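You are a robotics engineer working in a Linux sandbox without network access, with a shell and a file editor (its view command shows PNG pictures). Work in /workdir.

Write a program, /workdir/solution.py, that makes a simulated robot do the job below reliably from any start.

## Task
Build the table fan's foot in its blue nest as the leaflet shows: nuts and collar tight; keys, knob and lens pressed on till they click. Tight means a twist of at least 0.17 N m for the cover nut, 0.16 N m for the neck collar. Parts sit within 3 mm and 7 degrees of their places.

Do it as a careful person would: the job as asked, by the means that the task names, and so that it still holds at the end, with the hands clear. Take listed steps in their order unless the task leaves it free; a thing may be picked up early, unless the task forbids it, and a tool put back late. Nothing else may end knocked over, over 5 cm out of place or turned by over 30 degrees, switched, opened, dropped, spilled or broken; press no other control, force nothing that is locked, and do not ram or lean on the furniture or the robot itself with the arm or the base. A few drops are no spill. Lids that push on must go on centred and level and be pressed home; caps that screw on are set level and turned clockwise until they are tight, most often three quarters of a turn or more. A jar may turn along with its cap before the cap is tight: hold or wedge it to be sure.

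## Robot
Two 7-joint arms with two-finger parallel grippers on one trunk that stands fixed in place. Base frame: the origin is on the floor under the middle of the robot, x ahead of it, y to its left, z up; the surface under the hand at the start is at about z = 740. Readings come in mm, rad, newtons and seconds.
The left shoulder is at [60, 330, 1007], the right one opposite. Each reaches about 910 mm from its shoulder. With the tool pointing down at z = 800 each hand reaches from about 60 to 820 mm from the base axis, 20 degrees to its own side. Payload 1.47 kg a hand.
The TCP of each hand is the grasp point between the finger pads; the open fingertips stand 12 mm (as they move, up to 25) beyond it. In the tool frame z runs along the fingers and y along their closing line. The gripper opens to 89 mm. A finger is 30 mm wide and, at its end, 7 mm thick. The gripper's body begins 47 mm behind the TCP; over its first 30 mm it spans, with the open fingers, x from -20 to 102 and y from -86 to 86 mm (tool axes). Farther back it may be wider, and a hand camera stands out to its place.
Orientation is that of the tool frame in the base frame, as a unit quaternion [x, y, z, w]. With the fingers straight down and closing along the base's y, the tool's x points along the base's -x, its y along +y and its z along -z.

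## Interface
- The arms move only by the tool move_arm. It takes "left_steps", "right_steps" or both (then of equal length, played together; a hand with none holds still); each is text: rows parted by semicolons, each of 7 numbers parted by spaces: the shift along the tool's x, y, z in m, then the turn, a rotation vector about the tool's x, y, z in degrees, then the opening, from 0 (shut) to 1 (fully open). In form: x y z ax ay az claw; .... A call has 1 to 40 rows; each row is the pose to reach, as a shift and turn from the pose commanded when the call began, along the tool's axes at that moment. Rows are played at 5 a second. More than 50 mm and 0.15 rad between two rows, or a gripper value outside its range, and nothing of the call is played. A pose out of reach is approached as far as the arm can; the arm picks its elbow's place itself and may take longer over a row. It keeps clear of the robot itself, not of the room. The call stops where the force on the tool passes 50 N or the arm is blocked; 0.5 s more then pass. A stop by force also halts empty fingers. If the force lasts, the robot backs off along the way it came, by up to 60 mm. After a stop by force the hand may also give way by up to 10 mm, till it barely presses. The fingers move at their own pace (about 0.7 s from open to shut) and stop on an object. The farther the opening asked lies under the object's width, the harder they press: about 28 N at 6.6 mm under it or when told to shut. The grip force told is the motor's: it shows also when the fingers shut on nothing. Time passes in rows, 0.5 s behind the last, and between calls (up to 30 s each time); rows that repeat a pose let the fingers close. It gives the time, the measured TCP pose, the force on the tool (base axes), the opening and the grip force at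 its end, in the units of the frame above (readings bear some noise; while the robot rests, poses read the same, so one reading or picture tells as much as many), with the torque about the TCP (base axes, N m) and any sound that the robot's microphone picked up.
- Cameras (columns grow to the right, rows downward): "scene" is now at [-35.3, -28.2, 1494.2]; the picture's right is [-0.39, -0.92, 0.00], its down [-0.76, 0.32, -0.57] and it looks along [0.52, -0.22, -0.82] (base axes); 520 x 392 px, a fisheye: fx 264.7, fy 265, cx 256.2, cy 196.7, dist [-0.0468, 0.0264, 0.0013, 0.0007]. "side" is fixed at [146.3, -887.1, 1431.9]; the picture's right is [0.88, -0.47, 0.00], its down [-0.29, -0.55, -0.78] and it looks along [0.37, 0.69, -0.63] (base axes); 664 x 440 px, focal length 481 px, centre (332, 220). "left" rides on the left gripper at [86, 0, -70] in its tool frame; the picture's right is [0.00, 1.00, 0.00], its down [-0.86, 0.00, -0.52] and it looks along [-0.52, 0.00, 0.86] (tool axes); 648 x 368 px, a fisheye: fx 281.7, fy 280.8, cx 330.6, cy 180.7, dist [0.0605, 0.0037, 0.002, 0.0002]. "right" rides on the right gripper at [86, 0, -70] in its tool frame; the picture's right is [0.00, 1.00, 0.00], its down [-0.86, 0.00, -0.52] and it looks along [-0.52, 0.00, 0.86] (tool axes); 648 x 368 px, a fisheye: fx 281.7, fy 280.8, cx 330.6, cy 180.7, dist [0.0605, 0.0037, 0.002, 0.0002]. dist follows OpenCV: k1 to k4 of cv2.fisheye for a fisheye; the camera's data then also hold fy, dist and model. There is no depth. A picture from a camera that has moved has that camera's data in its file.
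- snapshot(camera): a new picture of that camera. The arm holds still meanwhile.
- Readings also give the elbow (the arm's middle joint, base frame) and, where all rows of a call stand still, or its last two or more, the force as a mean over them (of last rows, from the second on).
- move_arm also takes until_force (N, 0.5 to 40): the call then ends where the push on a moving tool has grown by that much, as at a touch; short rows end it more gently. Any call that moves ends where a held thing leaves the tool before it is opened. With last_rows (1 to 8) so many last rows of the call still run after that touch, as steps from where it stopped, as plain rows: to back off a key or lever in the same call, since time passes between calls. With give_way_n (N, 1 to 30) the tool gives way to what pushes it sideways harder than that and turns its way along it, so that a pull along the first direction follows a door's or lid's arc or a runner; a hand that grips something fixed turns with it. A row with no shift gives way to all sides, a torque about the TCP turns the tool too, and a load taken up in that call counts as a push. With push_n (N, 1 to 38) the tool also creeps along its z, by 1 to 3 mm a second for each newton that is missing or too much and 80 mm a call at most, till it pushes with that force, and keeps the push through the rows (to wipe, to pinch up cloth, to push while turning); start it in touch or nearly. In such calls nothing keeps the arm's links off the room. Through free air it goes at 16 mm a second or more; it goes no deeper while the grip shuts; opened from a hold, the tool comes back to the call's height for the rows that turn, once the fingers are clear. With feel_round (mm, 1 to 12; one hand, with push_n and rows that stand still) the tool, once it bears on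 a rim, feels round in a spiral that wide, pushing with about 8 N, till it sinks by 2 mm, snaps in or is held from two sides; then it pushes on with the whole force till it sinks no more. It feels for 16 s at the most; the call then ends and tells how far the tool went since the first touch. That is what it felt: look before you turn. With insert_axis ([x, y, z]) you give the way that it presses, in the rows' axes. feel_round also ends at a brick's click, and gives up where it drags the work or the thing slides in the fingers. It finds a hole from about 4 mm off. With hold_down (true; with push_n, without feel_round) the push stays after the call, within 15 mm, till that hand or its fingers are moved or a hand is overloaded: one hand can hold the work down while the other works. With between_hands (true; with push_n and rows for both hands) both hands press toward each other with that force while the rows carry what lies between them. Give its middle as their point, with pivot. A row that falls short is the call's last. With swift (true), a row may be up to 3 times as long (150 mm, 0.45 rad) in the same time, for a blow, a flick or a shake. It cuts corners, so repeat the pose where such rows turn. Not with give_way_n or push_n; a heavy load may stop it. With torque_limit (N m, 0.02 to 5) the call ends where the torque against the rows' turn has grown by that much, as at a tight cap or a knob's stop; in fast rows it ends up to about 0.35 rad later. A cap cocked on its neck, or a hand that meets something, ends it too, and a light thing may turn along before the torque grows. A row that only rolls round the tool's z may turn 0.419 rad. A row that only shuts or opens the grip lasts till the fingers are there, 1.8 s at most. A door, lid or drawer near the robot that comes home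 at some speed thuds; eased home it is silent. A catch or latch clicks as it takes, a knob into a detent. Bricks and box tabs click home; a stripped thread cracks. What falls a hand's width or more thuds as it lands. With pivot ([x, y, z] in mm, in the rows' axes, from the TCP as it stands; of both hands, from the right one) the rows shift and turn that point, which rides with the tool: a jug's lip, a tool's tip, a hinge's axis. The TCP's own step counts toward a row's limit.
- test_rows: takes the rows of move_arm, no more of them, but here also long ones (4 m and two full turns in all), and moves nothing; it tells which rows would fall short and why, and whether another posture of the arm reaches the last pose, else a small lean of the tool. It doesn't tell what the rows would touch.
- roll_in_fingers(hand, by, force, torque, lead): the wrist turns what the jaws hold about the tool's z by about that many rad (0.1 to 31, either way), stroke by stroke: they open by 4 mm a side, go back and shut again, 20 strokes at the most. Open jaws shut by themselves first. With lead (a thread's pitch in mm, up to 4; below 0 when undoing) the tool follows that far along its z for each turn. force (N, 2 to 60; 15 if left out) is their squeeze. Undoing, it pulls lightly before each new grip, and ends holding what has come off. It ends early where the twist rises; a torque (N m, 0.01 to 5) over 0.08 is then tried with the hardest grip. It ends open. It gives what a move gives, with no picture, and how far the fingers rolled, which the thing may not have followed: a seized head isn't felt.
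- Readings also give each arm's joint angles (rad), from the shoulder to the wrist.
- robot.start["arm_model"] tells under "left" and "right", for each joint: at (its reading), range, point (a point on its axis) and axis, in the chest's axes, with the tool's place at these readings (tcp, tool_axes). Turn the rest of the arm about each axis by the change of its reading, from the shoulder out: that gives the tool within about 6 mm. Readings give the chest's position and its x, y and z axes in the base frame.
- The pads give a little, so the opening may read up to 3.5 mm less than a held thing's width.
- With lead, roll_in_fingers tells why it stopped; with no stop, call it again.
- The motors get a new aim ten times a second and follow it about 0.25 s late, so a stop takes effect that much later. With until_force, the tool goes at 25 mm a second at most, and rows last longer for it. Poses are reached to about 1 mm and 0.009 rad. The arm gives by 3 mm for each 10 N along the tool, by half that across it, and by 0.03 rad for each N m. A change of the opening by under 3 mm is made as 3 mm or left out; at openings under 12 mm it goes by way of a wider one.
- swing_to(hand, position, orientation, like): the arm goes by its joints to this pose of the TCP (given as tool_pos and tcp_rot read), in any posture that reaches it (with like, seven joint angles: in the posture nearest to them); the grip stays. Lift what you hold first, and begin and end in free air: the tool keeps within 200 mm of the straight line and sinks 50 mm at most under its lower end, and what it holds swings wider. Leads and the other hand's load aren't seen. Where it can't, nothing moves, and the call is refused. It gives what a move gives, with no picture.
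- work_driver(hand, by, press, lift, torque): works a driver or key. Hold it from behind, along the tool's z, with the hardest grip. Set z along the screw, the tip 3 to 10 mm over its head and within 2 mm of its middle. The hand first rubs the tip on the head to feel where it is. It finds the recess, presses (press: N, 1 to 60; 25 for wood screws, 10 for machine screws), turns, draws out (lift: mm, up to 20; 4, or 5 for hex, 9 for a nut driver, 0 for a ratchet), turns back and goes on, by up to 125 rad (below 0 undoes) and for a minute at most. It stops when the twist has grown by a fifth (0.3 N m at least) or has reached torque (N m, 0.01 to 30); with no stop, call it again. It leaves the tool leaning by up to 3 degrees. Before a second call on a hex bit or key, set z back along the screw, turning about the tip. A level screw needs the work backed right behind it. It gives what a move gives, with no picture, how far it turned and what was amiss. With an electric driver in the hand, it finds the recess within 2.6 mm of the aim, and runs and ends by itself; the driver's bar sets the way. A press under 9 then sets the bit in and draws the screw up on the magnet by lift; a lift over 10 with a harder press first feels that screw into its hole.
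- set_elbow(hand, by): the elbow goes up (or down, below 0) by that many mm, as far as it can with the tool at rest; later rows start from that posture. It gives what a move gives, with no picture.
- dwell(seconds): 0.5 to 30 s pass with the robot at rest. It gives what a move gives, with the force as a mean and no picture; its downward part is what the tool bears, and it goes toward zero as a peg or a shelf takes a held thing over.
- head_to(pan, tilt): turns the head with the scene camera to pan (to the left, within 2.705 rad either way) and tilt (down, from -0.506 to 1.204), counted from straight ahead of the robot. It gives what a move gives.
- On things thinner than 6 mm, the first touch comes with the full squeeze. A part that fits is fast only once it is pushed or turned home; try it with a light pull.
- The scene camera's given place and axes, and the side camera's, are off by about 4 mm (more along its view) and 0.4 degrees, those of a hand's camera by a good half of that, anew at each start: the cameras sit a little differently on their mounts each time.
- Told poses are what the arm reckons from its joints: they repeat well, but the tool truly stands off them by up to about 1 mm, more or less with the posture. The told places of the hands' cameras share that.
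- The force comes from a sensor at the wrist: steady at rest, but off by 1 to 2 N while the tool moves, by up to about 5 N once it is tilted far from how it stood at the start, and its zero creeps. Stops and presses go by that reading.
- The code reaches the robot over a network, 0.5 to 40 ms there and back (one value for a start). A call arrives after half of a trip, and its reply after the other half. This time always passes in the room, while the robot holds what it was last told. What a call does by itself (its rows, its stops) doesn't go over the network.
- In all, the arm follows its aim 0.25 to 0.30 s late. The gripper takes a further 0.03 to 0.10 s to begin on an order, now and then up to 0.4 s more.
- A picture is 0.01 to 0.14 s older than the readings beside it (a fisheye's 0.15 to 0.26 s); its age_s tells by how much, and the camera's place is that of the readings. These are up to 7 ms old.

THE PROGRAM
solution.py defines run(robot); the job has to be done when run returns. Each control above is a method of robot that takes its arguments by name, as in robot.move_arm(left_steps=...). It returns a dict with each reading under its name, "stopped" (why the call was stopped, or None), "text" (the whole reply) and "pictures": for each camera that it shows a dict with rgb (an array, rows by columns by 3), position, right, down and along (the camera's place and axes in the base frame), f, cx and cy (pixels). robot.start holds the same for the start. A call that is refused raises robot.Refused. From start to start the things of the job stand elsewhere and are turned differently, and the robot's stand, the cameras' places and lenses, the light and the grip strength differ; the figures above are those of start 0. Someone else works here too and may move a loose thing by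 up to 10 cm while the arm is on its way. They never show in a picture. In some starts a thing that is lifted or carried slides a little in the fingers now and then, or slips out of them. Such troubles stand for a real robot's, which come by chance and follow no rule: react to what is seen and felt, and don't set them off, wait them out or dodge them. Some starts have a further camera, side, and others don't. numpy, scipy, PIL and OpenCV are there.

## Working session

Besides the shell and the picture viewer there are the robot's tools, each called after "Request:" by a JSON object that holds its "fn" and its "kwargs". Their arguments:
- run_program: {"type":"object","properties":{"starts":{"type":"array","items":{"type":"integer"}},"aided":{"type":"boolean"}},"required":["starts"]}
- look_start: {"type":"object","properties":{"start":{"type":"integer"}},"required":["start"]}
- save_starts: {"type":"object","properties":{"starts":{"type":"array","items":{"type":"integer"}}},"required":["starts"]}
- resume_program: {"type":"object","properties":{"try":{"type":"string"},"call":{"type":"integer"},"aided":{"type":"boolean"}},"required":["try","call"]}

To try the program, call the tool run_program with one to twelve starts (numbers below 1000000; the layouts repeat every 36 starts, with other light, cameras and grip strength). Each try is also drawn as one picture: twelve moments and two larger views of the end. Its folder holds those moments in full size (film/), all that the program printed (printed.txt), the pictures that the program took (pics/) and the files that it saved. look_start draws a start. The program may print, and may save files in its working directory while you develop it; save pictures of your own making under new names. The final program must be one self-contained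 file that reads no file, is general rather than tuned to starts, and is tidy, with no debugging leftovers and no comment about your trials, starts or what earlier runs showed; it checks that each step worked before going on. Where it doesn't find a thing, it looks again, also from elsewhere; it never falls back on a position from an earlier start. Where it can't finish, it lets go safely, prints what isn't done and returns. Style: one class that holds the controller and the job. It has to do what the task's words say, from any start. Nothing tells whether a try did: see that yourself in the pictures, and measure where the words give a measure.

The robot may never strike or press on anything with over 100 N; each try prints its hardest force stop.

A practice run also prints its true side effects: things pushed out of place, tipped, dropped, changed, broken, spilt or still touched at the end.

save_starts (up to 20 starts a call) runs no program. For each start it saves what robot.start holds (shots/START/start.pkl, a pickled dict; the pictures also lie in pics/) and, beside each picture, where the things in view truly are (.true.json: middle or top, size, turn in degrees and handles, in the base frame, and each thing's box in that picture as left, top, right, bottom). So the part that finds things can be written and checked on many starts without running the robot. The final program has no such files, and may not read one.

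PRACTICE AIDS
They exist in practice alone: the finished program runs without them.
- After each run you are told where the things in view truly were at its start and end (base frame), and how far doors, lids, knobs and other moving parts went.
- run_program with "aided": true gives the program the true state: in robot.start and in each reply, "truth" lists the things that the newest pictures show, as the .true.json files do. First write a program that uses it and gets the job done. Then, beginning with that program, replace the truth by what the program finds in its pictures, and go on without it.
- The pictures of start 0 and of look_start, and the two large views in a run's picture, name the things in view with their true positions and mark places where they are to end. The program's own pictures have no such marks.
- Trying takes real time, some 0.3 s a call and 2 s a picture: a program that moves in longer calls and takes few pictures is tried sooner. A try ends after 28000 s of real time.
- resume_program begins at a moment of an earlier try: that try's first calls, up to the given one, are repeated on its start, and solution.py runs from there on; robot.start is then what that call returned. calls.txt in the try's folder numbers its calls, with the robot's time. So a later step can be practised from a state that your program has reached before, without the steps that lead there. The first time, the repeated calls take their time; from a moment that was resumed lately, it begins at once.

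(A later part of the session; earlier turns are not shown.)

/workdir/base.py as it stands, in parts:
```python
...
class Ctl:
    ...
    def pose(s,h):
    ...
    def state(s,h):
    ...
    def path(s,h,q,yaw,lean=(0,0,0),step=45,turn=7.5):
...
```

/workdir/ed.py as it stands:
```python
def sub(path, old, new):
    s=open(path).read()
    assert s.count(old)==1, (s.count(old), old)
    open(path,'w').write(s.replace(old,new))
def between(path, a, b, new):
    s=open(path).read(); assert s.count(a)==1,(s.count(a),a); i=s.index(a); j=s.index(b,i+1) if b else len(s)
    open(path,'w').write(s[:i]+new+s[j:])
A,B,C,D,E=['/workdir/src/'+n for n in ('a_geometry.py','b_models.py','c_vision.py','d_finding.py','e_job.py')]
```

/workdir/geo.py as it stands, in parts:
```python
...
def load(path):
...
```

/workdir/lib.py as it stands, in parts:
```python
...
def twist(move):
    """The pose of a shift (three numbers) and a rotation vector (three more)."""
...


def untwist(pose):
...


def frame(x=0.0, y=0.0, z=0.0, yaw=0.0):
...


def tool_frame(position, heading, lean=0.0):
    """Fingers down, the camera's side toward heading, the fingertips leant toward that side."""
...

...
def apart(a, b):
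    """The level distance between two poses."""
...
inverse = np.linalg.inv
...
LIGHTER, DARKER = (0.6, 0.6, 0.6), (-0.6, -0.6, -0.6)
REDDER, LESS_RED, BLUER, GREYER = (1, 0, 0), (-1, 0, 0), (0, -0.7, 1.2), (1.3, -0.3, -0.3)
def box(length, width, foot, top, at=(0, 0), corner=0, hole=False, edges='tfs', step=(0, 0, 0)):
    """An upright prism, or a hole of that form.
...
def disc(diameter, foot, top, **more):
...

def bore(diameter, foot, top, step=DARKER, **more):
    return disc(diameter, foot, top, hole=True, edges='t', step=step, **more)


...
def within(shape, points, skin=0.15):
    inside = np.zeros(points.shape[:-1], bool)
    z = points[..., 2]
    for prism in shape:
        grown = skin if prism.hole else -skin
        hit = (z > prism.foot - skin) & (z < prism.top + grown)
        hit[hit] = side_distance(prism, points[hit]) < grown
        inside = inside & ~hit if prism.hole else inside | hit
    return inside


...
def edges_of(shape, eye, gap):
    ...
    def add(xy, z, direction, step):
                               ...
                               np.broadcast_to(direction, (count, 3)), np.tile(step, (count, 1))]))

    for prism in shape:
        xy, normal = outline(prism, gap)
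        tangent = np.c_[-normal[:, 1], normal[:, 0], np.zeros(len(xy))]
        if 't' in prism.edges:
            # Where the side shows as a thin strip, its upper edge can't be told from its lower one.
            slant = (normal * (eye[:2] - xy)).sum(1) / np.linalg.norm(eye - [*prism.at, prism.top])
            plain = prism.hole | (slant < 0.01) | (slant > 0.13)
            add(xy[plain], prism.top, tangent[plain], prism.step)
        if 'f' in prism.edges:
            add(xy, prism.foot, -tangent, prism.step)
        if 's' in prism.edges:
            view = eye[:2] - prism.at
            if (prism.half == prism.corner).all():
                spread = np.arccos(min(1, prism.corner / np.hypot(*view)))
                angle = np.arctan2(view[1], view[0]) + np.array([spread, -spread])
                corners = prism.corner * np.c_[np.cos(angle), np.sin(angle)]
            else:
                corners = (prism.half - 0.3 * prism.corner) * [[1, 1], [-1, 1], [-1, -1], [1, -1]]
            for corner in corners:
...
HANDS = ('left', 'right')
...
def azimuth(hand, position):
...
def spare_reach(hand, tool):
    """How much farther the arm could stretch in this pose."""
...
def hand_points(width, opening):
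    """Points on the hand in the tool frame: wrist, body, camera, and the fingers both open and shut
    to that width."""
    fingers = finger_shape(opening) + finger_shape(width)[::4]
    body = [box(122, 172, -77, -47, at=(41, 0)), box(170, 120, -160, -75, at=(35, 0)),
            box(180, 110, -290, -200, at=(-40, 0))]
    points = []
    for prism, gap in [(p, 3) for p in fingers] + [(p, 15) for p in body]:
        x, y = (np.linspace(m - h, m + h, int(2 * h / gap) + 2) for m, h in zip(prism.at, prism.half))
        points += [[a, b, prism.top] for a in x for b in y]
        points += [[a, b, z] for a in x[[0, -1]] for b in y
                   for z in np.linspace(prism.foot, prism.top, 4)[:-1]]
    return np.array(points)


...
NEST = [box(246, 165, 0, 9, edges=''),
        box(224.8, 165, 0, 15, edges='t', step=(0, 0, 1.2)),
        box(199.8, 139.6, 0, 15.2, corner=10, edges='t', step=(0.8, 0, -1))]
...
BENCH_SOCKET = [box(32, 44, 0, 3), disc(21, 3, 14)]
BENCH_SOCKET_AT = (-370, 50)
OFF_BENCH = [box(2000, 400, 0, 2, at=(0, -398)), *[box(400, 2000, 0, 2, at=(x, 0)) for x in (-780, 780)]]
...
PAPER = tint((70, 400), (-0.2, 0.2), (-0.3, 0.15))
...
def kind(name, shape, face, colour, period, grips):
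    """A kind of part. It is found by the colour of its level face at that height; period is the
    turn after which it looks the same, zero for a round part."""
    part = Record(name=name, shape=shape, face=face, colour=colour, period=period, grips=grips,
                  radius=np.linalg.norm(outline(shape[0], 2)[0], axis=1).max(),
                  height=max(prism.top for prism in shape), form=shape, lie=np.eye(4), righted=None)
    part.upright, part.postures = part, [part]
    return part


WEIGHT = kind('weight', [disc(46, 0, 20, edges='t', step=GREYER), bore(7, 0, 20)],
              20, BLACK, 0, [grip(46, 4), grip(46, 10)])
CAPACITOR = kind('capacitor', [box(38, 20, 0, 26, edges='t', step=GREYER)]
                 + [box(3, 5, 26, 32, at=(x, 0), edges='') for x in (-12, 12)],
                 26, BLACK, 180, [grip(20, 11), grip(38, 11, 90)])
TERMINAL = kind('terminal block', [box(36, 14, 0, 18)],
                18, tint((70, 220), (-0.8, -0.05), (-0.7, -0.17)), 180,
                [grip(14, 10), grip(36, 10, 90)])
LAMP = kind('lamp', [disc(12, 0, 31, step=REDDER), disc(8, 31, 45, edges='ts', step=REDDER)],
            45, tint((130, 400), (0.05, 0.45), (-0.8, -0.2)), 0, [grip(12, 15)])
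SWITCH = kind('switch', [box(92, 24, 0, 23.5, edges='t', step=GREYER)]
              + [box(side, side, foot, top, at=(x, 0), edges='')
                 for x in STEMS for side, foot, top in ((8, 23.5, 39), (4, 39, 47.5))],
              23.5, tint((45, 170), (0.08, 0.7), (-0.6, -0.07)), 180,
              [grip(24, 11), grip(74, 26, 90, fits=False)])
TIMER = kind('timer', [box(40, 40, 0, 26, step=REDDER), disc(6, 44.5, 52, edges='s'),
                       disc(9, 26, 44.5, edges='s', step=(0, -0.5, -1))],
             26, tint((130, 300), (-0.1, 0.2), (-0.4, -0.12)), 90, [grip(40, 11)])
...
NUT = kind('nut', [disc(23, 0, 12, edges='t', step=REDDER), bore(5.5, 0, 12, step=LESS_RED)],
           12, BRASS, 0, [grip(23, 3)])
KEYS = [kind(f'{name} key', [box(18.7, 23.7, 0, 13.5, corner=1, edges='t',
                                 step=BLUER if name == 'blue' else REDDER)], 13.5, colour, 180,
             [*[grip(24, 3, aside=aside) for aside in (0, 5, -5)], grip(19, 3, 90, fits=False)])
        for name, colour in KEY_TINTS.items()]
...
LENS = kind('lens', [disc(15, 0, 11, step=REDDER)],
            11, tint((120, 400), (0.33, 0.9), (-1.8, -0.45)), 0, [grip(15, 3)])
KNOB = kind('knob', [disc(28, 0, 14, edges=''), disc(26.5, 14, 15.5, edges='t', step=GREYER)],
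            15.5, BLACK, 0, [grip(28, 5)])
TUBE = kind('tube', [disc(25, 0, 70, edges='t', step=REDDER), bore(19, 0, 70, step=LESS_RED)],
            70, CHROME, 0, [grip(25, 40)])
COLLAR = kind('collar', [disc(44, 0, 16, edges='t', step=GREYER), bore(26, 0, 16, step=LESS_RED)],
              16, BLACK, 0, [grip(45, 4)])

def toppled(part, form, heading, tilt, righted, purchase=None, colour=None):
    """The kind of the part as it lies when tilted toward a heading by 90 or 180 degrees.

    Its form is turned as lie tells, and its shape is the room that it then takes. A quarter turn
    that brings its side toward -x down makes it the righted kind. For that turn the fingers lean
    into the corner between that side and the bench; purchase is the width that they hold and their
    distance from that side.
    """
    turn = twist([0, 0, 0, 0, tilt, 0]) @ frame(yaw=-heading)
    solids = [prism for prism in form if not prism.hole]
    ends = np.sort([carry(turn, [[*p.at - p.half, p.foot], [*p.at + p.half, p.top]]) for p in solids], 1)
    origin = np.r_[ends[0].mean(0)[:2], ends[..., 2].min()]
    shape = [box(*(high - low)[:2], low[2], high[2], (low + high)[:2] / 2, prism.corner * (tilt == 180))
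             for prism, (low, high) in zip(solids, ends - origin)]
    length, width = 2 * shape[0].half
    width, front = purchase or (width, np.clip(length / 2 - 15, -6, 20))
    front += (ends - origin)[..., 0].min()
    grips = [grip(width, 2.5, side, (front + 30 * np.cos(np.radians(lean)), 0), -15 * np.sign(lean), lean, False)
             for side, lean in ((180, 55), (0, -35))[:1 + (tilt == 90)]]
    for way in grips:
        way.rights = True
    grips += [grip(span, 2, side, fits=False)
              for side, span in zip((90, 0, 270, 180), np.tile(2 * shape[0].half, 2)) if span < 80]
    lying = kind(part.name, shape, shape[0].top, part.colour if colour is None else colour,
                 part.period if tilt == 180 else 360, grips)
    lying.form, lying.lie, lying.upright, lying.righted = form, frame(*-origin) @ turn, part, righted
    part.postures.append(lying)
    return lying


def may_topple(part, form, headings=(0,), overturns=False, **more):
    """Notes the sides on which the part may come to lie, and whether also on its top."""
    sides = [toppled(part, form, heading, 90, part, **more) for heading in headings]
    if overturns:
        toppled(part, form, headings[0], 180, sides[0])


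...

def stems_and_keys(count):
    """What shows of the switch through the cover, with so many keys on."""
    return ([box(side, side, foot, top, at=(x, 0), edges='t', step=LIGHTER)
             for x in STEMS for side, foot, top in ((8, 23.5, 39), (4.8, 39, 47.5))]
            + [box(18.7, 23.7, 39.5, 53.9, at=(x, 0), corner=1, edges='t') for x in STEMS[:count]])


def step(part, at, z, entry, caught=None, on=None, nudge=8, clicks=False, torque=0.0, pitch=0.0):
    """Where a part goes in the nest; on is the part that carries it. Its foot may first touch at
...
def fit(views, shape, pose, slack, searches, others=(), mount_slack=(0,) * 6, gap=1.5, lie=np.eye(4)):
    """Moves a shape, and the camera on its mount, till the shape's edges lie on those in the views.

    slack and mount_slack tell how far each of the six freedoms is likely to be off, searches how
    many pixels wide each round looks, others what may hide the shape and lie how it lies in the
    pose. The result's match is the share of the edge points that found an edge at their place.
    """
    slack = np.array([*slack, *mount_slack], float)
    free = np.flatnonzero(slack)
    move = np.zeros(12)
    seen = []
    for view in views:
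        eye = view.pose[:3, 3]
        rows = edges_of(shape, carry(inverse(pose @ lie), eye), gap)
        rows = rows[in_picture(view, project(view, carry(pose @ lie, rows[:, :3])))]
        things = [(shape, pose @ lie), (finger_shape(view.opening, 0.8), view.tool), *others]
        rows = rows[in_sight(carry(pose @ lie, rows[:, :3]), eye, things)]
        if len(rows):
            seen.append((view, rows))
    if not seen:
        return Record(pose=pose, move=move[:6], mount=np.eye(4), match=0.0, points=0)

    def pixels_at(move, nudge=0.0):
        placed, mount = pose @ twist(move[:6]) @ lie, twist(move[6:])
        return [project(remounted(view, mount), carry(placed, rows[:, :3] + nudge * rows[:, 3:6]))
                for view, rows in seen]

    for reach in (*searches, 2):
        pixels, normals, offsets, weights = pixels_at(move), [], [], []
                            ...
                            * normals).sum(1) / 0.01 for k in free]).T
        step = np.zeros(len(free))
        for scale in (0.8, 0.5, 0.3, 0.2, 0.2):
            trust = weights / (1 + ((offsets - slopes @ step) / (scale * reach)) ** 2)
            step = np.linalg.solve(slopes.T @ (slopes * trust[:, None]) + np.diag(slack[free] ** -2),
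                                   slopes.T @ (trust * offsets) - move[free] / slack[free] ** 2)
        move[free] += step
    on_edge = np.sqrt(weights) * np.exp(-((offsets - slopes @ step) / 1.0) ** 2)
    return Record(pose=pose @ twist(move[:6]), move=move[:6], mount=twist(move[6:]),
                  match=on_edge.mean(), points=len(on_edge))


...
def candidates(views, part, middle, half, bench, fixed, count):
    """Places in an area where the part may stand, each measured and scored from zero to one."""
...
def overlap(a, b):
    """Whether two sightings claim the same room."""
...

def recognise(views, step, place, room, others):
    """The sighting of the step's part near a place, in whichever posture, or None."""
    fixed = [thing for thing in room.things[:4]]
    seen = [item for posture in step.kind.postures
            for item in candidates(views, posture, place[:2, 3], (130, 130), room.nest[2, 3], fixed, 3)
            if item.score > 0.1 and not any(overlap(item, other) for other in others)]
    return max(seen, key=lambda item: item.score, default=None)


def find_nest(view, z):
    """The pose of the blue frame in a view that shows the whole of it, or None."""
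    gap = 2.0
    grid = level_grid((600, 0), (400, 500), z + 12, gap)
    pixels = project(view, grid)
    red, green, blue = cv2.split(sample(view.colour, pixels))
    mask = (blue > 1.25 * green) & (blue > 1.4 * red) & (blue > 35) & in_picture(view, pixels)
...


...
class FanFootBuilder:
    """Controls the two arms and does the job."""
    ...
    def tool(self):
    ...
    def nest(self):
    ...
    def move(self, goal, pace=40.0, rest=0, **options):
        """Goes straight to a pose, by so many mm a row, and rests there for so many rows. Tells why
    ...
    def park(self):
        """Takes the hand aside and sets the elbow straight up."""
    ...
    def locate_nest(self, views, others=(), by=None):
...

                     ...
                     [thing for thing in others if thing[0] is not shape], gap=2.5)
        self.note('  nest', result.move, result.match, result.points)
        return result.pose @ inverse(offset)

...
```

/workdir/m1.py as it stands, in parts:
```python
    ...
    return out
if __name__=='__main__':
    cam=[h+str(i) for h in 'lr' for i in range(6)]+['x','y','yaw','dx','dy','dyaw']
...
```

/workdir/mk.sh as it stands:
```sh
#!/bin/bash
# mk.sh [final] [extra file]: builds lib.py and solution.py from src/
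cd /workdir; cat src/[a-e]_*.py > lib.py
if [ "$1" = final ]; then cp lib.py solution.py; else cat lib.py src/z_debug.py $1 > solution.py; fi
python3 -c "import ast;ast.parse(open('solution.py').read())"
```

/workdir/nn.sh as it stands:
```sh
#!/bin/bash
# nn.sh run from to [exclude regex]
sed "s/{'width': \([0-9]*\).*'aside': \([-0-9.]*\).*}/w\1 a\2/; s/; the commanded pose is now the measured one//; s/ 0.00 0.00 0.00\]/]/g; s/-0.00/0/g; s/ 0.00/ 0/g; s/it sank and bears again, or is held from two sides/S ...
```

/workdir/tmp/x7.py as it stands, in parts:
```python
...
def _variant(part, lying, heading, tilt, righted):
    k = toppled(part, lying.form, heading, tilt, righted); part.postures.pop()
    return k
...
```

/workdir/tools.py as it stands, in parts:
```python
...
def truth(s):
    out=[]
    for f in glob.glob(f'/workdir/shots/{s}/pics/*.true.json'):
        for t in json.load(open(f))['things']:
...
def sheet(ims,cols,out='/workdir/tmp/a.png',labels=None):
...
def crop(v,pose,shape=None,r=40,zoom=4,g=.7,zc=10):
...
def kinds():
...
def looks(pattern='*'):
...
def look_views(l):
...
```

```bash
cd /workdir && cat > tmp/e1.py <<'EOF'
import sys; sys.path.insert(0,'/workdir')
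from ed import *
sub(A,"""            plain = prism.hole | (slant < 0.01) | (slant > 0.13)
            add(xy[plain], prism.top, tangent[plain], prism.step)
        if 'f' in prism.edges:
            add(xy, prism.foot, -tangent, prism.step)
""","""            plain = prism.hole | (slant < 0.01) | (slant > 0.13)
            add(xy[plain], prism.top, tangent[plain] * np.sign(eye[2] - prism.top), prism.step)
        if 'f' in prism.edges:
            add(xy, prism.foot, tangent * np.sign(eye[2] - prism.foot), prism.step)
""")
sub(A,"""def bore(diameter, foot, top, step=DARKER, **more):
    return disc(diameter, foot, top, hole=True, edges='t', step=step, **more)
""","""def bore(diameter, foot, top, edges='t', step=DARKER, **more):
    return disc(diameter, foot, top, hole=True, edges=edges, step=step, **more)
""")
sub(A,"hit = (z > prism.foot - skin) & (z < prism.top + grown)","hit = (z > prism.foot - skin) & (z < prism.top + grown)")
between(B,"    for prism, gap in [(p, 3) for p in fingers]","    return np.array(points)",'''    for prism, gap in [(p, 3) for p in fingers] + [(p, 7) for p in body]:
        x, y = (np.linspace(m - h, m + h, int(2 * h / gap) + 2) for m, h in zip(prism.at, prism.half))
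        points += [[a, b, prism.top] for a in x for b in y]
        points += [[a, b, z] for a in x[[0, -1]] for b in y for z in np.arange(prism.foot, prism.top, 7)]
''')
sub(B,"""    part.upright, part.postures = part, [part]
""","""    part.upright, part.postures, part.details = part, [part], shape
""")
between(B,"def may_topple(","def stems_and_keys",'''def may_topple(part, details, headings=(0,), overturns=False, **more):
    """Notes the sides on which the part may come to lie, and whether also on its top. details is its
    form with all that tells these postures apart."""
    part.details = details
    sides = [toppled(part, heading, 90, part, **more) for heading in headings]
    if overturns:
        toppled(part, headings[0], 180, sides[0])


may_topple(WEIGHT, [disc(46, 0, 20), bore(7, 0, 20, 'tf')])
may_topple(CAPACITOR, [box(38, 20, 0, 26),
                       *[box(5, 1, 26, 32, (x, 0), edges='ts', step=REDDER) for x in (-12, 12)]], (90, 0))
may_topple(TERMINAL, [box(36, 14, 0, 18),
                      *[disc(6, 18, 18.5, at=(x, 0), edges='t', step=REDDER) for x in (-11, 0, 11)]], (90,), True)
may_topple(LAMP, LAMP.shape, colour=PAPER)
may_topple(SWITCH, [box(*2 * p.half, p.foot, p.top, p.at) for p in SWITCH.shape], (90,), purchase=(74, 25))
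may_topple(TIMER, [box(40, 40, 0, 26), disc(9, 26, 44.5), disc(6, 44.5, 52)])
may_topple(NUT, [disc(23, 4, 12), disc(14, 0, 4), bore(5.5, 0, 12, 'tf', LESS_RED)], overturns=True)
for key in KEYS:
    may_topple(key, [box(18.7, 23.7, 0, 13.5), box(18.7, 23.7, 9, 9.8, edges='tf'),
                     box(4.3, 4.3, 0, 8, hole=True, edges='f', step=DARKER)], (0, 90), True)
may_topple(LENS, [disc(15, 0, 11), bore(8.3, 0, 8, 'f')], overturns=True)
may_topple(KNOB, [disc(28, 0, 15.5), bore(6, 0, 8, 'f')], overturns=True)
may_topple(TUBE, [disc(25, 0, 70), bore(19, 0, 70, 'tf', LESS_RED)])
may_topple(COLLAR, [disc(44, 0, 16), bore(35, 0, 12, 'f'), bore(26, 12, 16, 'tf', LESS_RED)], overturns=True)


''')
sub(B,"def toppled(part, form, heading,","def toppled(part, heading,")
sub(B,"for prism in form if not prism.hole]","for prism in part.details if not prism.hole]")
sub(B,"lying.righted = form, frame","lying.righted = part.details, frame")
between(D,"def recognise(","def find_nest",'''def evidence(views, item, others):
    """How much the edges in the views speak for a sighting's posture."""
    result = fit(views, item.kind.upright.details, item.pose, (1, 1, 0.5, 0, 0, 3), (3, 2), others,
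                 gap=1, lie=item.kind.lie)
    return (result.match - EV) * result.points
EV = 0.4


def recognise(views, part, place, room, others):
    """The sighting of the part near a place, in whichever posture, or None."""
    fixed = [thing for thing in room.things[:4]]
    seen = [item for posture in part.postures
            for item in candidates(views, posture, place[:2, 3], (130, 130), room.nest[2, 3], fixed, 3)
            if item.score > 0.05 and not any(overlap(item, other) for other in others)]
    best = max(seen, key=lambda item: item.score, default=None)
    return [item for item in seen if overlap(item, best)]


''')
EOF
python3 tmp/e1.py && sed -i 's/toppled(part, lying.form, heading/toppled(part, heading/' tmp/x7.py && ./mk.sh && cat > tmp/d3.py <<'EOF'
# runs the recogniser over the labelled looks
import sys,time; sys.path.insert(0,'/workdir')
from tools import *
from lib import *
from multiprocessing import Pool
K=kinds()
def one(l):
    cv2.setNumThreads(1)
    V=look_views(l); part=K[l['part']]; nest=l['nest']; t=time.time()
    others=[Record(kind=K[n],pose=p) for n,p in l['loose']]
    room=Record(nest=nest,things=[(NEST,nest),(OFF_BENCH,nest),(BENCH_SOCKET,nest@frame(*BENCH_SOCKET_AT,yaw=90))])
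    out=[]
    for it in recognise(V,part,l['expect'],room,others):
        r=fit(V,part.details,it.pose,(1,1,.5,0,0,3),(3,2),gap=1,lie=it.kind.lie)
        out.append(dict(post=[k is it.kind for k in part.postures].index(True),pose=it.pose,score=it.score,match=r.match,points=r.points,rel=untwist(inverse(l['expect'])@it.pose)))
    return dict(key=(l['start'],l['time']),part=l['part'],label=l['label'],c=out,t=time.time()-t)
if __name__=='__main__':
    L=[l for l in looks() if len(sys.argv)<2 or any(n in l['part'] for n in sys.argv[1].split(','))]
    try: old=pickle.load(open('/workdir/tmp/rec.pkl','rb'))
    except Exception: old={}
    with Pool(2) as p:
        for r in p.imap_unordered(one,L): old[r['key']]=r
    pickle.dump(old,open('/workdir/tmp/rec.pkl','wb'))
EOF
cat > tmp/d4.py <<'EOF'
import pickle,numpy as np,sys,collections
R=sorted(pickle.load(open('/workdir/tmp/rec.pkl','rb')).values(),key=lambda r:(r['part'].split()[-1],r['label']))
def ok(r,c):
    side=0<r['label'] and not (r['label']==3 or r['label']==2 and r['part'] in('nut','lens','knob','collar','terminal block')) and r['part']!='tube'
    return c['post']==r['label'] and (not side or abs(c['rel'][5])<90)
for ev in map(float,sys.argv[1].split(',')):
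    bad=[]; M=collections.defaultdict(list)
    for r in R:
        e=lambda c:(c['match']-ev)*c['points']
        g=max([e(c) for c in r['c'] if ok(r,c)],default=-99); w=max([e(c) for c in r['c'] if not ok(r,c)],default=-99)
        M[r['part'].split()[-1],r['label']].append(g-w if r['c'] else -999)
        if g<=w: bad.append(r)
    print('EV',ev,'bad',len(bad),'of',len(R), 'time',max(r['t'] for r in R))
for k,m in M.items(): print(k,' '.join(f'{x:.0f}' for x in sorted(m)[:9]))
pickle.dump(bad,open('/workdir/tmp/bad.pkl','wb'))
EOF
export OMP_NUM_THREADS=1 OPENBLAS_NUM_THREADS=1; time python3 tmp/d3.py; python3 tmp/d4.py 0.3,0.5,0.6,0.4
```

```text
multiprocessing.pool.RemoteTraceback: 
"""
Traceback (most recent call last):
  File "/workdir/tmp/d3.py", line 13, in one
    for it in recognise(V,part,l['expect'],room,others):
              ~~~~~~~~~^^^^^^^^^^^^^^^^^^^^^^^^^^^^^^^^
  File "/workdir/lib.py", line 755, in recognise
    for item in candidates(views, posture, place[:2, 3], (130, 130), room.nest[2, 3], fixed, 3)
                ~~~~~~~~~~^^^^^^^^^^^^^^^^^^^^^^^^^^^^^^^^^^^^^^^^^^^^^^^^^^^^^^^^^^^^^^^^^^^^^
  File "/workdir/lib.py", line 715, in candidates
    score=result.match * colour_score(near, part, result.pose)))
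                         ~~~~~~~~~~~~^^^^^^^^^^^^^^^^^^^^^^^^^
  File "/workdir/lib.py", line 678, in colour_score
    free = (sample(view.mask, pixels)[0] > 0.5) & in_sight(points, view.pose[:3, 3],
            ~~~~~~^^^^^^^^^^^^^^^^^^^
  File "/workdir/lib.py", line 505, in sample
    return cv2.remap(image, pixels[..., 0], pixels[..., 1], cv2.INTER_LINEAR)
           ~~~~~~~~~^^^^^^^^^^^^^^^^^^^^^^^^^^^^^^^^^^^^^^^^^^^^^^^^^^^^^^^^^
cv2.error: OpenCV(4.12.0) /io/opencv/modules/imgproc/src/imgwarp.cpp:1703: error: (-215:Assertion failed) !_map1.empty() in function 'remap'

"""

The above exception was the direct cause of the following exception:

Traceback (most recent call last):
  File "/workdir/tmp/d3.py", line 22, in <module>
    for r in p.imap_unordered(one,L): old[r['key']]=r
             ~~~~~~~~~~~~~~~~^^^^^^^
cv2.error: OpenCV(4.12.0) /io/opencv/modules/imgproc/src/imgwarp.cpp:1703: error: (-215:Assertion failed) !_map1.empty() in function 'remap'


real	0m12.786s
user	0m24.492s
sys	0m0.457s
Traceback (most recent call last):
  File "/workdir/tmp/d4.py", line 2, in <module>
    R=sorted(pickle.load(open('/workdir/tmp/rec.pkl','rb')).values(),key=lambda r:(r['part'].split()[-1],r['label']))
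                         ~~~~^^^^^^^^^^^^^^^^^^^^^^^^^^^^^
FileNotFoundError: [Errno 2] No such file or directory: '/workdir/tmp/rec.pkl'
```

```bash
cd /workdir && sed -i 's/disc(6, 18, 18.5, at/disc(6, 17, 18, at/' src/b_models.py && ./mk.sh && export OMP_NUM_THREADS=1 OPENBLAS_NUM_THREADS=1; time python3 tmp/d3.py 2>&1 | tail -5; python3 tmp/d4.py 0.3,0.5,0.6,0.4
```

```text
EV 0.3 bad 34 of 274 time 1.5388848781585693
EV 0.5 bad 22 of 274 time 1.5388848781585693
EV 0.6 bad 33 of 274 time 1.5388848781585693
EV 0.4 bad 25 of 274 time 1.5388848781585693
('block', 0) 24 28 32 36 36 37 42 45 53
('block', 1) 23 24 25 29 30 34 60 64 68
('block', 2) 67 86 87 87 90
('capacitor', 0) -253 152 157 170 191 204 211 213 218
('capacitor', 1) -6 39 42 53 55 77
('capacitor', 2) 4 7 10
('collar', 0) 268 277 280 298 303 303 315
('collar', 1) -18 -17 28 47 49
('collar', 2) 275 330
('key', 0) -34 -21 -17 -9 -2 -2 -0 0 0
('key', 1) 50 56 58 62 64 66 74 87 113
('key', 2) -202 22 32 43 57 70 79 83
('key', 3) 4 7 16 16
('knob', 0) 23 27 27 28 28 30 32 36
('knob', 1) -57 -39 -16 -16 -1 8 8
('knob', 2) -68 18 19
('lamp', 0) 234 249 252 254 256 257 257 261 262
('lamp', 1) 83 89 90 91 96 101 101 102 104
('lens', 0) 11 17 18 19 20 20 22
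('lens', 1) -164 -19 -19 -10 -3 4 6
('lens', 2) 45 59
('nut', 0) 77 84 102 105 105 106 109 113 113
('nut', 1) -265 -19 44 46 47 48 48 48 52
('nut', 2) 12 17 28 31 33 41 42 43 46
('switch', 0) 527 599 610 650 653 668 715 780
('switch', 1) 429 446 513
('timer', 0) 488 509 511 548 582 615 637 643 648
('timer', 1) 41 44 57 72
('tube', 0) 288 326 328 331 336 356 369 373 376
('tube', 1) 163 163 252
real	1m23.851s
user	2m43.379s
sys	0m2.303s
```

```bash
cd /workdir && cat > tmp/d5.py <<'EOF'
import sys; sys.path.insert(0,'/workdir')
from tools import *
from lib import *
K=kinds(); L={(l['start'],l['time']):l for l in looks()}; ims=[];labs=[]; ev=float(sys.argv[1])
B=[r for r in pickle.load(open('tmp/bad.pkl','rb')) if len(sys.argv)<3 or any(n in r['part'] for n in sys.argv[2].split(','))]
for r in B[:28]:
    l=L[r['key']]; P=K[r['part']]; v=look_views(l)[0]
    c=max(r['c'],key=lambda c:c.get('e',(c['match']-ev)*c['points']),default=None)
    k=P.postures[c['post'] if c else 0]; pose=c['pose'] if c else l['expect']
    ims.append(cv2.resize(crop(v,pose@k.lie,P.details,int(max(22,k.radius*2.1))+6,4,zc=P.height/2),(215,215),interpolation=cv2.INTER_AREA)); labs.append(f"{r['label']}>{c and c['post']} s{l['start']} {l['time']:.0f} {c['rel'][5] if c else 0:.0f} d{np.hypot(*c['rel'][:2]) if c else 0:.0f}")
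sheet(ims,7,labels=labs)
EOF
python3 tmp/d5.py 0.4
```

```text
(no output)
```

View /workdir/tmp/a.png

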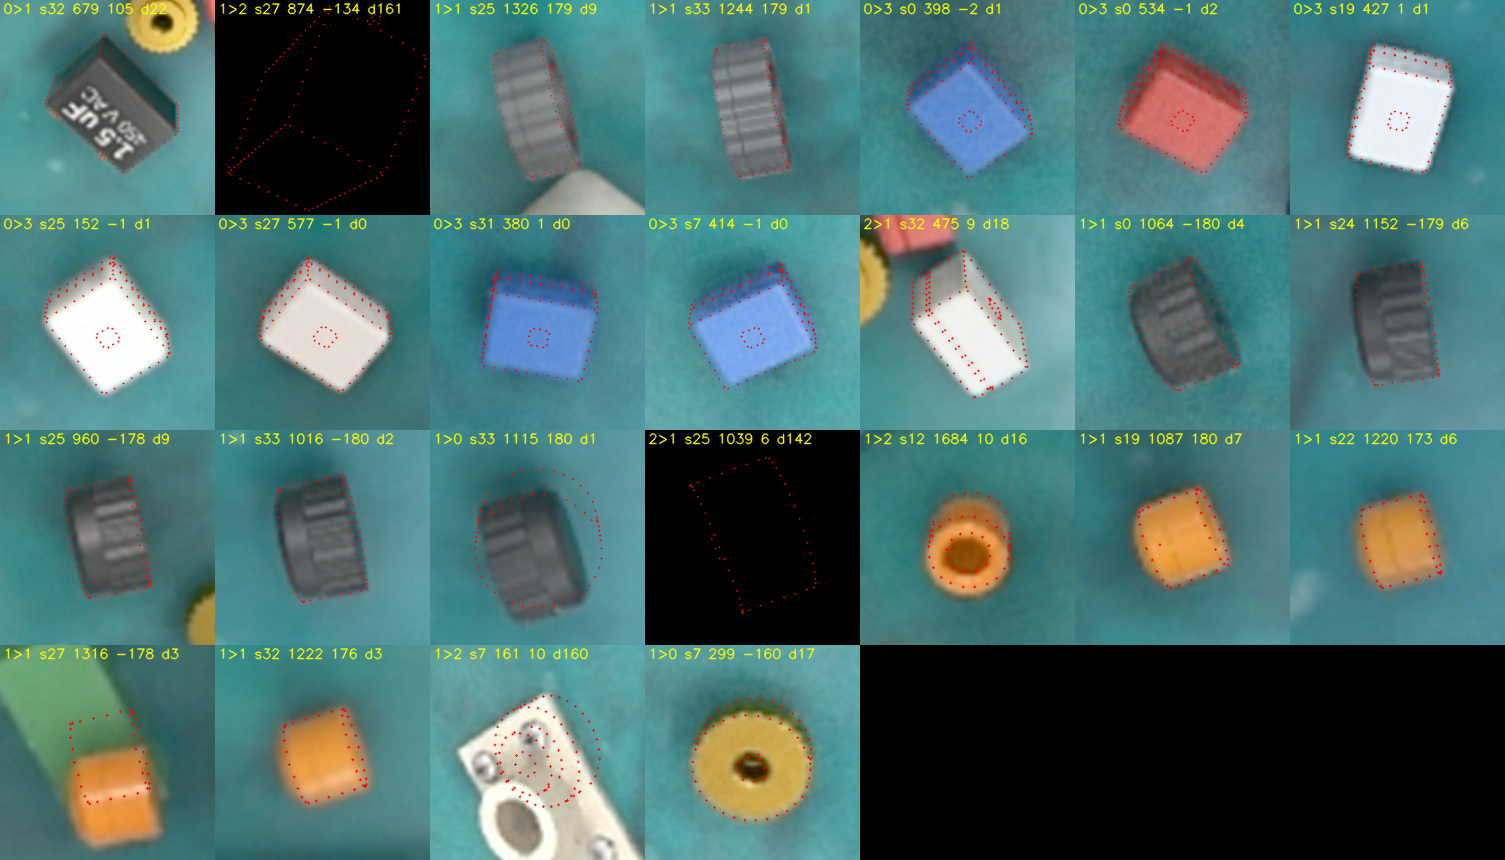

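```bash
cd /workdir && cat > tmp/e1.py <<'EOF'
import sys; sys.path.insert(0,'/workdir')
from ed import *
sub(C,"""    pose. The result's match is the share of the edge points that found an edge at their place.
""","""    pose. The result's match is the share of the edge points that found an edge at their place; its
    proof sums what speaks for the shape and against it, most of all the edges of known colour step.
""")
sub(C,"match=0.0, points=0)","match=0.0, proof=0.0)")
sub(C,"""    return Record(pose=pose @ twist(move[:6]), move=move[:6], mount=twist(move[6:]),
                  match=on_edge.mean(), points=len(on_edge))
""","""    marked = np.hstack([rows[:, 6:].any(1) for _, rows in seen])
    return Record(pose=pose @ twist(move[:6]), move=move[:6], mount=twist(move[6:]),
                  match=on_edge.mean(), proof=np.where(marked, 6 * (on_edge - 0.35), on_edge - 0.45).sum())
""")
s=open(E).read().replace(", result.points)",")"); open(E,'w').write(s)
sub(B,"[disc(15, 0, 11), bore(8.3, 0, 8, 'f')]","[disc(15, 0, 10), disc(12, 10, 12, edges='t'), bore(8.3, 0, 8, 'f')]")
sub(B,"[disc(28, 0, 15.5), bore(6, 0, 8, 'f')]","[disc(28, 0, 14), disc(24, 14, 16, edges='t'), bore(6, 0, 8, 'f')]")
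EOF
python3 tmp/e1.py; ./mk.sh; sed -i 's/match=r.match,points=r.points/match=r.match,e=r.proof,points=1/' tmp/d3.py; sed -i "s/e=lambda c:.*/e=lambda c:c['e']/" tmp/d4.py
cat > tmp/d6.py <<'EOF'
# tunes the details: re-scores the stored candidates under other forms
import sys,itertools; sys.path.insert(0,'/workdir')
from tools import *
from lib import *
import lib
K=kinds(); L={(l['start'],l['time']):l for l in looks()}; R=pickle.load(open('tmp/rec.pkl','rb'))
def tune(name,make,p0,steps):
    data=[]
    for r in R.values():
        if r['part'].endswith(name):
            P=K[r['part']]; k=P.postures[r['label']]
            c=[c for c in r['c'] if c['post']==r['label'] and (k.period!=360 or abs(c['rel'][5])<60) and np.hypot(*c['rel'][:2])<12]
            if c: data.append((look_views(L[r['key']]),max(c,key=lambda c:c['match'])['pose'],k.lie,r['label']))
    data=[d for lab in range(4) for d in [d for d in data if d[3]==lab][:5]]
    f=lambda p:np.mean([fit(V,make(*p),pose,(1,1,.5,0,0,3),(3,2),gap=1,lie=lie).proof for V,pose,lie,_ in data])
    p=list(p0); best=f(p); b0=best
    for it in range(3):
        for i,s in enumerate(steps):
            for d in (s,-s):
                q=list(p); q[i]+=d; v=f(q)
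                if v>best+.2: p,best=q,v; break
    print(name,np.round(p,2),round(b0),round(best),flush=True)
tune('lens',lambda d,h,d2,h2,b:[disc(d,0,h),disc(d2,h,h2,edges='t'),bore(b,0,8,'f')],(15,10,12,12,8.3),(.3,.5,.7,.4,.3))
tune('knob',lambda d,h,d2,h2,b:[disc(d,0,h),disc(d2,h,h2,edges='t'),bore(b,0,8,'f')],(28,14,24,16,6),(.4,.5,.7,.4,.3))
tune('key',lambda a,b,h,g,w,s:[box(a,b,0,h),box(a,b,g,g+w,edges='tf'),box(s,s,0,8,hole=True,edges='f',step=DARKER)],(18.7,23.7,13.5,9,.8,4.3),(.3,.3,.3,.3,.2,.2))
tune('nut',lambda d,h,d2,b:[disc(d,h,12),disc(d2,0,h),bore(b,0,12,'tf',LESS_RED)],(23,4,14,5.5),(.4,.4,.4,.3))
tune('collar',lambda d,h,d2,b:[disc(d,0,16),bore(d2,0,h,'f'),bore(b,h,16,'tf',LESS_RED)],(44,12,35,26),(.4,.5,.4,.3))
tune('block',lambda d,x,h:[box(36,14,0,18),*[disc(d,17,h,at=(a,0),edges='t',step=REDDER) for a in (-x,0,x)]],(6,11,18),(.4,.4,.4))
tune('capacitor',lambda w,t,x,h:[box(38,20,0,26),*[box(w,t,26,h,(a,0),edges='ts',step=REDDER) for a in (-x,x)]],(5,1,12,32),(.4,.2,.4,.4))
tune('lamp',lambda d,h,d2,h2:[disc(d,0,h,step=REDDER),disc(d2,h,h2,edges='ts',step=REDDER)],(12,31,8,45),(.3,.5,.3,.5))
EOF
export OMP_NUM_THREADS=1; time python3 tmp/d6.py
```

```text
lens [15.  10.5 10.6 12.   8. ] 104 111
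knob [28.  15.  24.  17.2  6.6] 191 223
key [18.4 23.4 13.8  8.7  1.4  4.9] 155 190
nut [23.   3.2 14.4  6.4] 155 248
collar [44.4 13.5 35.4 26.6] 426 560
block [ 6.4 11.  18. ] 302 357
capacitor [ 5.   1.6 12.  32.8] 272 315
lamp [12.  30.5  8.  45.5] 1026 1049
real	0m45.375s
user	0m43.975s
sys	0m1.134s
```

```bash
cd /workdir && cat > tmp/c5.py <<'EOF'
import pickle,numpy as np
np.set_printoptions(suppress=True,precision=2)
S=pickle.load(open('/workdir/shots/3/start.pkl','rb')); M=S['arm_model']['left']
print({k:(v if k!='joints' else '') for k,v in M.items()} if isinstance(M,dict) else '')
for j in (M['joints'] if isinstance(M,dict) else M): print(j)
EOF
python3 tmp/c5.py; ./nn.sh 022_start25 0 0; grep -h "out of reach" runs/023_start*/notes.txt | cut -c1-170 | awk 'NR<3 || NR>38' | head; ./nn.sh 023_start22 1250 1284 '^$' 150; ls tmp/*.py | tr '\n' ' '; grep -l "def ik\|def fk" tmp/*.py *.py
```

```text
{'at': [1.80519, -0.54507, -1.29643, 2.03121, -0.54175, 1.31441, -2.43788], 'range': [[-3.05433, 3.05433], [-2.02458, 2.05949], [-3.05433, 3.05433], [-0.05236, 3.15905], [-3.05433, 3.05433], [-1.65806, 3.10669], [-3.05433, 3.05433]], 'point': [[60.0, 330.0, 0.0], [60.0, 330.0, 0.0], [95.3, 477.8, 250.5], [141.6, 454.2, 257.9], [432.8, 259.3, 235.1], [432.8, 259.3, 235.1], [490.7, 210.1, 138.1]], 'axis': [[0.0, 0.0, -1.0], [0.9726, -0.2323, 0.0], [-0.1204, -0.5043, -0.8551], [0.4547, 0.7376, -0.4991], [-0.7371, 0.6263, 0.2541], [0.6474, 0.7621, -0.0004], [0.0006, 0.0, 1.0]], 'slides': [False, False, False, False, False, False, False], 'tcp': [490.6, 210.0, -11.7], 'tool_axes': [[-1.0, 0.0005, 0.0006], [0.0005, 1.0, 0.0], [-0.0006, 0.0, -1.0]]}
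1283.0 #686     >> left hand out of reach, approached as far as the arm can: row 2 (row 2: joint 6 at its end (1 is at the shoulder); short by 8.0 mm and 0.105 rad)
1283.0 #686 TROUBLE the arm was stopped: out of reach
1256.5 #667   set down [505.0 479.4 739.7 -0.12 0.18 -157.8]
1260.2 #670 TURN lens left 15.00 55 True [505.0 479.4 739.8 0 0 -157.8] 3.81 390.00 3.73 42.80 0.68
1271.4 #677   astride [0.73 -0.23 0 0 0 0.45] 0.62 [0.83 -0.26 0.48 0 0 0.54] 0.57
1275.4 #681   gripped 14.30 [0.18 0.19 0 0 0 0.58] 0.81 [0.11 0.19 0.47 0.06 0.08 0.58]
1283.0 #686     >> left hand out of reach, approached as far as the arm can: row 2 (row 2: joint 6 at its end (1 is at the shoulder); short by 8.0 mm 
1283.0 #686 TROUBLE the arm was stopped: out of reach
  File "/workdir/tmp/c5.py", line 5, in <module>
    for j in (M['joints'] if isinstance(M,dict) else M): print(j)
              ~^^^^^^^^^^
KeyError: 'joints'
```

```bash
cd /workdir && cat > tmp/arm.py <<'EOF'
import pickle,sys; sys.path.insert(0,'/workdir')
from lib import *
from scipy.optimize import least_squares
M=pickle.load(open('/workdir/shots/3/start.pkl','rb'))['arm_model']['left']
def fk(q):
    T=np.eye(4)
    for a,p,ax,x in zip(M['at'],M['point'],M['axis'],q): T=T@frame(*p)@twist([0,0,0,*np.degrees(x-a)*np.array(ax)])@frame(*-np.array(p))
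    E=np.eye(4); E[:3,:3]=np.array(M['tool_axes']).T; E[:3,3]=M['tcp']; return frame(z=1007)@T@E
def planar(tool):
    def f(v):
        T=fk([0,v[0],0,v[1],0,v[2],0]); return np.r_[T[:3,3]-tool[:3,3],200*(T[:3,2]-tool[:3,2])]
    r=least_squares(f,[0,2,1]); return r.x,r.cost
if __name__=='__main__':
  np.set_printoptions(suppress=True,precision=2,linewidth=200)
  for lean in (55,50,38,26,-35):
    for z in (770,870):
        print(lean,z,' '.join(f"{r}:{planar(t)[0][2]:.2f}({spare_reach('left',t):.0f})" for r in range(380,800,50) for t in [tool_frame((60+r,330,z),0,lean)] if spare_reach('left',t)>0))
EOF
python3 tmp/arm.py
```

```text
55 770 380:-1.49(442) 430:-1.31(406) 480:-1.16(367) 530:-1.03(324) 580:-0.90(279) 630:-0.78(234) 680:-0.66(187) 730:-0.53(140) 780:-0.39(92)
55 870 380:-1.01(503) 430:-0.93(456) 480:-0.84(408) 530:-0.76(359) 580:-0.67(310) 630:-0.58(260) 680:-0.49(211) 730:-0.38(161) 780:-0.26(112)
50 770 380:-1.30(452) 430:-1.14(413) 480:-1.00(371) 530:-0.87(326) 580:-0.76(281) 630:-0.64(234) 680:-0.52(186) 730:-0.40(138) 780:-0.26(90)
50 870 380:-0.77(502) 430:-0.72(453) 480:-0.66(404) 530:-0.59(355) 580:-0.52(305) 630:-0.43(255) 680:-0.34(205) 730:-0.24(155) 780:-0.12(106)
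38 770 380:-0.81(458) 430:-0.70(413) 480:-0.59(366) 530:-0.49(318) 580:-0.39(270) 630:-0.29(221) 680:-0.18(172) 730:-0.05(123) 780:0.09(74)
38 870 380:-0.26(480) 430:-0.27(431) 480:-0.24(381) 530:-0.20(331) 580:-0.14(281) 630:-0.07(231) 680:0.02(181) 730:0.12(131) 780:0.24(81)
26 770 380:-0.35(440) 430:-0.27(391) 480:-0.19(342) 530:-0.11(292) 580:-0.02(243) 630:0.08(193) 680:0.19(143) 730:0.31(93) 780:0.48(44)
26 870 380:0.14(439) 430:0.12(390) 480:0.13(341) 530:0.17(292) 580:0.23(242) 630:0.30(193) 680:0.38(143) 730:0.49(93) 780:0.64(43)
-35 770 380:1.27(190) 430:1.37(140) 480:1.49(90) 530:1.65(40)
-35 870 380:1.51(177) 430:1.59(128) 480:1.70(79) 530:1.86(30)
```

```bash
cd /workdir && cat > tmp/x9.py <<'EOF'
CAP = 400
def _sw(self, goal, like):
    try:
        self.state = self.robot.swing_to(hand=self.hand, position=goal[:3, 3].tolist(), like=like, orientation=Rotation.from_matrix(goal[:3, :3]).as_quat().tolist())
        print('  swing ok', np.round(self.state[f'{self.hand}_joint angles'], 1)); return True
    except self.robot.Refused as e:
        print('  refused', e); return False
def _build(self):
    for self.hand in HANDS: self.park()
    self.hand = 'left'
    P = [380, 528, 1020]; out = azimuth('left', P); like = [-np.radians(out), 0, 0, 2, 0, 1, 0]
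    for j5, lean in ((2.9, 0), (-2.9, 30), (2.9, 50)):
        print('flip', j5, lean)
        self.move(tool_frame((480, 400, 1020), 12, 55))
        _sw(self, tool_frame((480, 400, 1020), 22, 55), [-0.2, 0, 0, 2, j5, 0.3, 0])
        print('  ', self.move(tool_frame((520, 400, 1000), 12, 0)), np.round(self.state['left_joint angles'], 1))
        print('  ', self.move(tool_frame((560, 400, 900), 12, -35)), np.round(self.state['left_joint angles'], 1))
        print('  ', self.move(tool_frame(P, out, lean)), np.round(self.state['left_joint angles'], 1), untwist(self.tool))
        if not _sw(self, tool_frame(P, out), like):
            print('  ', self.move(tool_frame(P, out, 50)), np.round(self.state['left_joint angles'], 1))
            _sw(self, tool_frame(P, out, 50), like); _sw(self, tool_frame(P, out), like)
FanFootBuilder.build = _build
EOF
./mk.sh tmp/x9.py
```

```text
(no output)
```

Request:
{"fn": "run_program", "kwargs": {"starts": [25]}}

```text
start 25: the program ran to its end; ended at 53 s after 20 calls; force stops 0; side effects: none; picture: runs/024_start25/film.png
truly, at the start (base frame, mm): iron weight middle [662.0, 152.0, 750.0], turned 62.0 degrees; iron weight middle [445.0, 158.0, 750.0], turned -146.0 degrees; run capacitor middle [382.0, 158.0, 756.0], turned 79.0 degrees; terminal block middle [733.0, 110.0, 749.0], turned 10.0 degrees; speed switch middle [457.0, 405.0, 764.0], turned 9.0 degrees; clockwork timer middle [462.0, 272.0, 766.0], turned -51.0 degrees; pilot lamp middle [536.0, 162.0, 763.0], turned -53.0 degrees; top cover middle [563.0, -330.0, 770.0], turned -81.0 degrees; trim ring middle [711.0, 11.0, 744.0], turned 124.0 degrees; neck tube middle [379.0, -195.0, 775.0], turned 49.0 degrees; cover nut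 middle [659.0, 298.0, 746.0], turned -9.0 degrees; cover nut middle [569.0, 241.0, 746.0], turned -132.0 degrees; piano key middle [746.0, -169.0, 747.0], turned -81.0 degrees; piano key middle [405.0, -124.0, 747.0], turned -134.0 degrees; piano key middle [707.0, -257.0, 747.0], turned 90.0 degrees; piano key middle [409.0, -273.0, 747.0], turned 112.0 degrees
truly, at the end (base frame, mm): iron weight middle [662.0, 152.0, 750.0], turned 62.0 degrees; iron weight middle [445.0, 158.0, 750.0], turned -146.0 degrees; run capacitor middle [382.0, 158.0, 756.0], turned 79.0 degrees; terminal block middle [733.0, 110.0, 749.0], turned 10.0 degrees; speed switch middle [457.0, 405.0, 764.0], turned 9.0 degrees; clockwork timer middle [462.0, 272.0, 766.0], turned -51.0 degrees; pilot lamp middle [536.0, 162.0, 763.0], turned -53.0 degrees; top cover middle [563.0, -330.0, 770.0], turned -81.0 degrees; trim ring middle [711.0, 11.0, 744.0], turned 124.0 degrees; neck tube middle [379.0, -195.0, 775.0], turned 49.0 degrees; cover nut middle [659.0, 298.0, 746.0], turned -9.0 degrees; cover nut middle [569.0, 241.0, 746.0], turned -132.0 degrees; piano key middle [746.0, -169.0, 747.0], turned -81.0 degrees; piano key middle [405.0, -124.0, 747.0], turned -134.0 degrees; piano key middle [707.0, -257.0, 747.0], turned 90.0 degrees; piano key middle [409.0, -273.0, 747.0], turned 112.0 degrees
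flip 2.9 0
  swing ok [-0.1 -0.4  0.3  2.6  1.8 -0.4 -1.3]
   None [-0.4  0.5  0.5  1.3  2.9 -1.4 -2.9]
   out of reach [-0.3  0.9  0.5  0.9  2.8 -1.7 -2.9]
   None [-1.5  0.3  1.2  1.7  2.8 -1.3 -2.8] [ 379.7   528.1  1018.9   173.05   49.11    0.18]
  swing ok [-0.5 -0.3 -0.   2.2 -0.   1.3  0. ]
flip -2.9 30
  swing ok [ 1.1 -1.4 -1.   2.8 -1.9  1.3  1.3]
   None [ 1.7 -1.1 -1.2  1.9 -1.   1.7  0.8]
   None [ 2.4 -1.2 -1.7  1.1 -0.9  2.1  0.6]
   None [ 0.8 -1.5 -0.8  2.6 -1.3  1.5  0.9] [ 379.3   527.   1019.   -160.25  -45.37  -43.3 ]
  swing ok [-0.5 -0.3 -0.   2.2 -0.   1.3  0. ]
flip 2.9 50
  swing ok [-0.1 -0.4  0.4  2.6  1.7 -0.4 -1.2]
   None [-0.4  0.6  0.5  1.3  2.9 -1.4 -2.9]
   out of reach [-0.3  0.9  0.4  0.9  2.9 -1.7 -2.9]
   out of reach [-1.1  0.   0.8  1.9  3.1 -0.9 -3. ] [ 455.2   465.4   993.9  -170.41  -33.13  -29.61]
  swing ok [-0.5 -0.3 -0.   2.2 -0.   1.3 -0. ]
built 0 real 33 cpu 0
```

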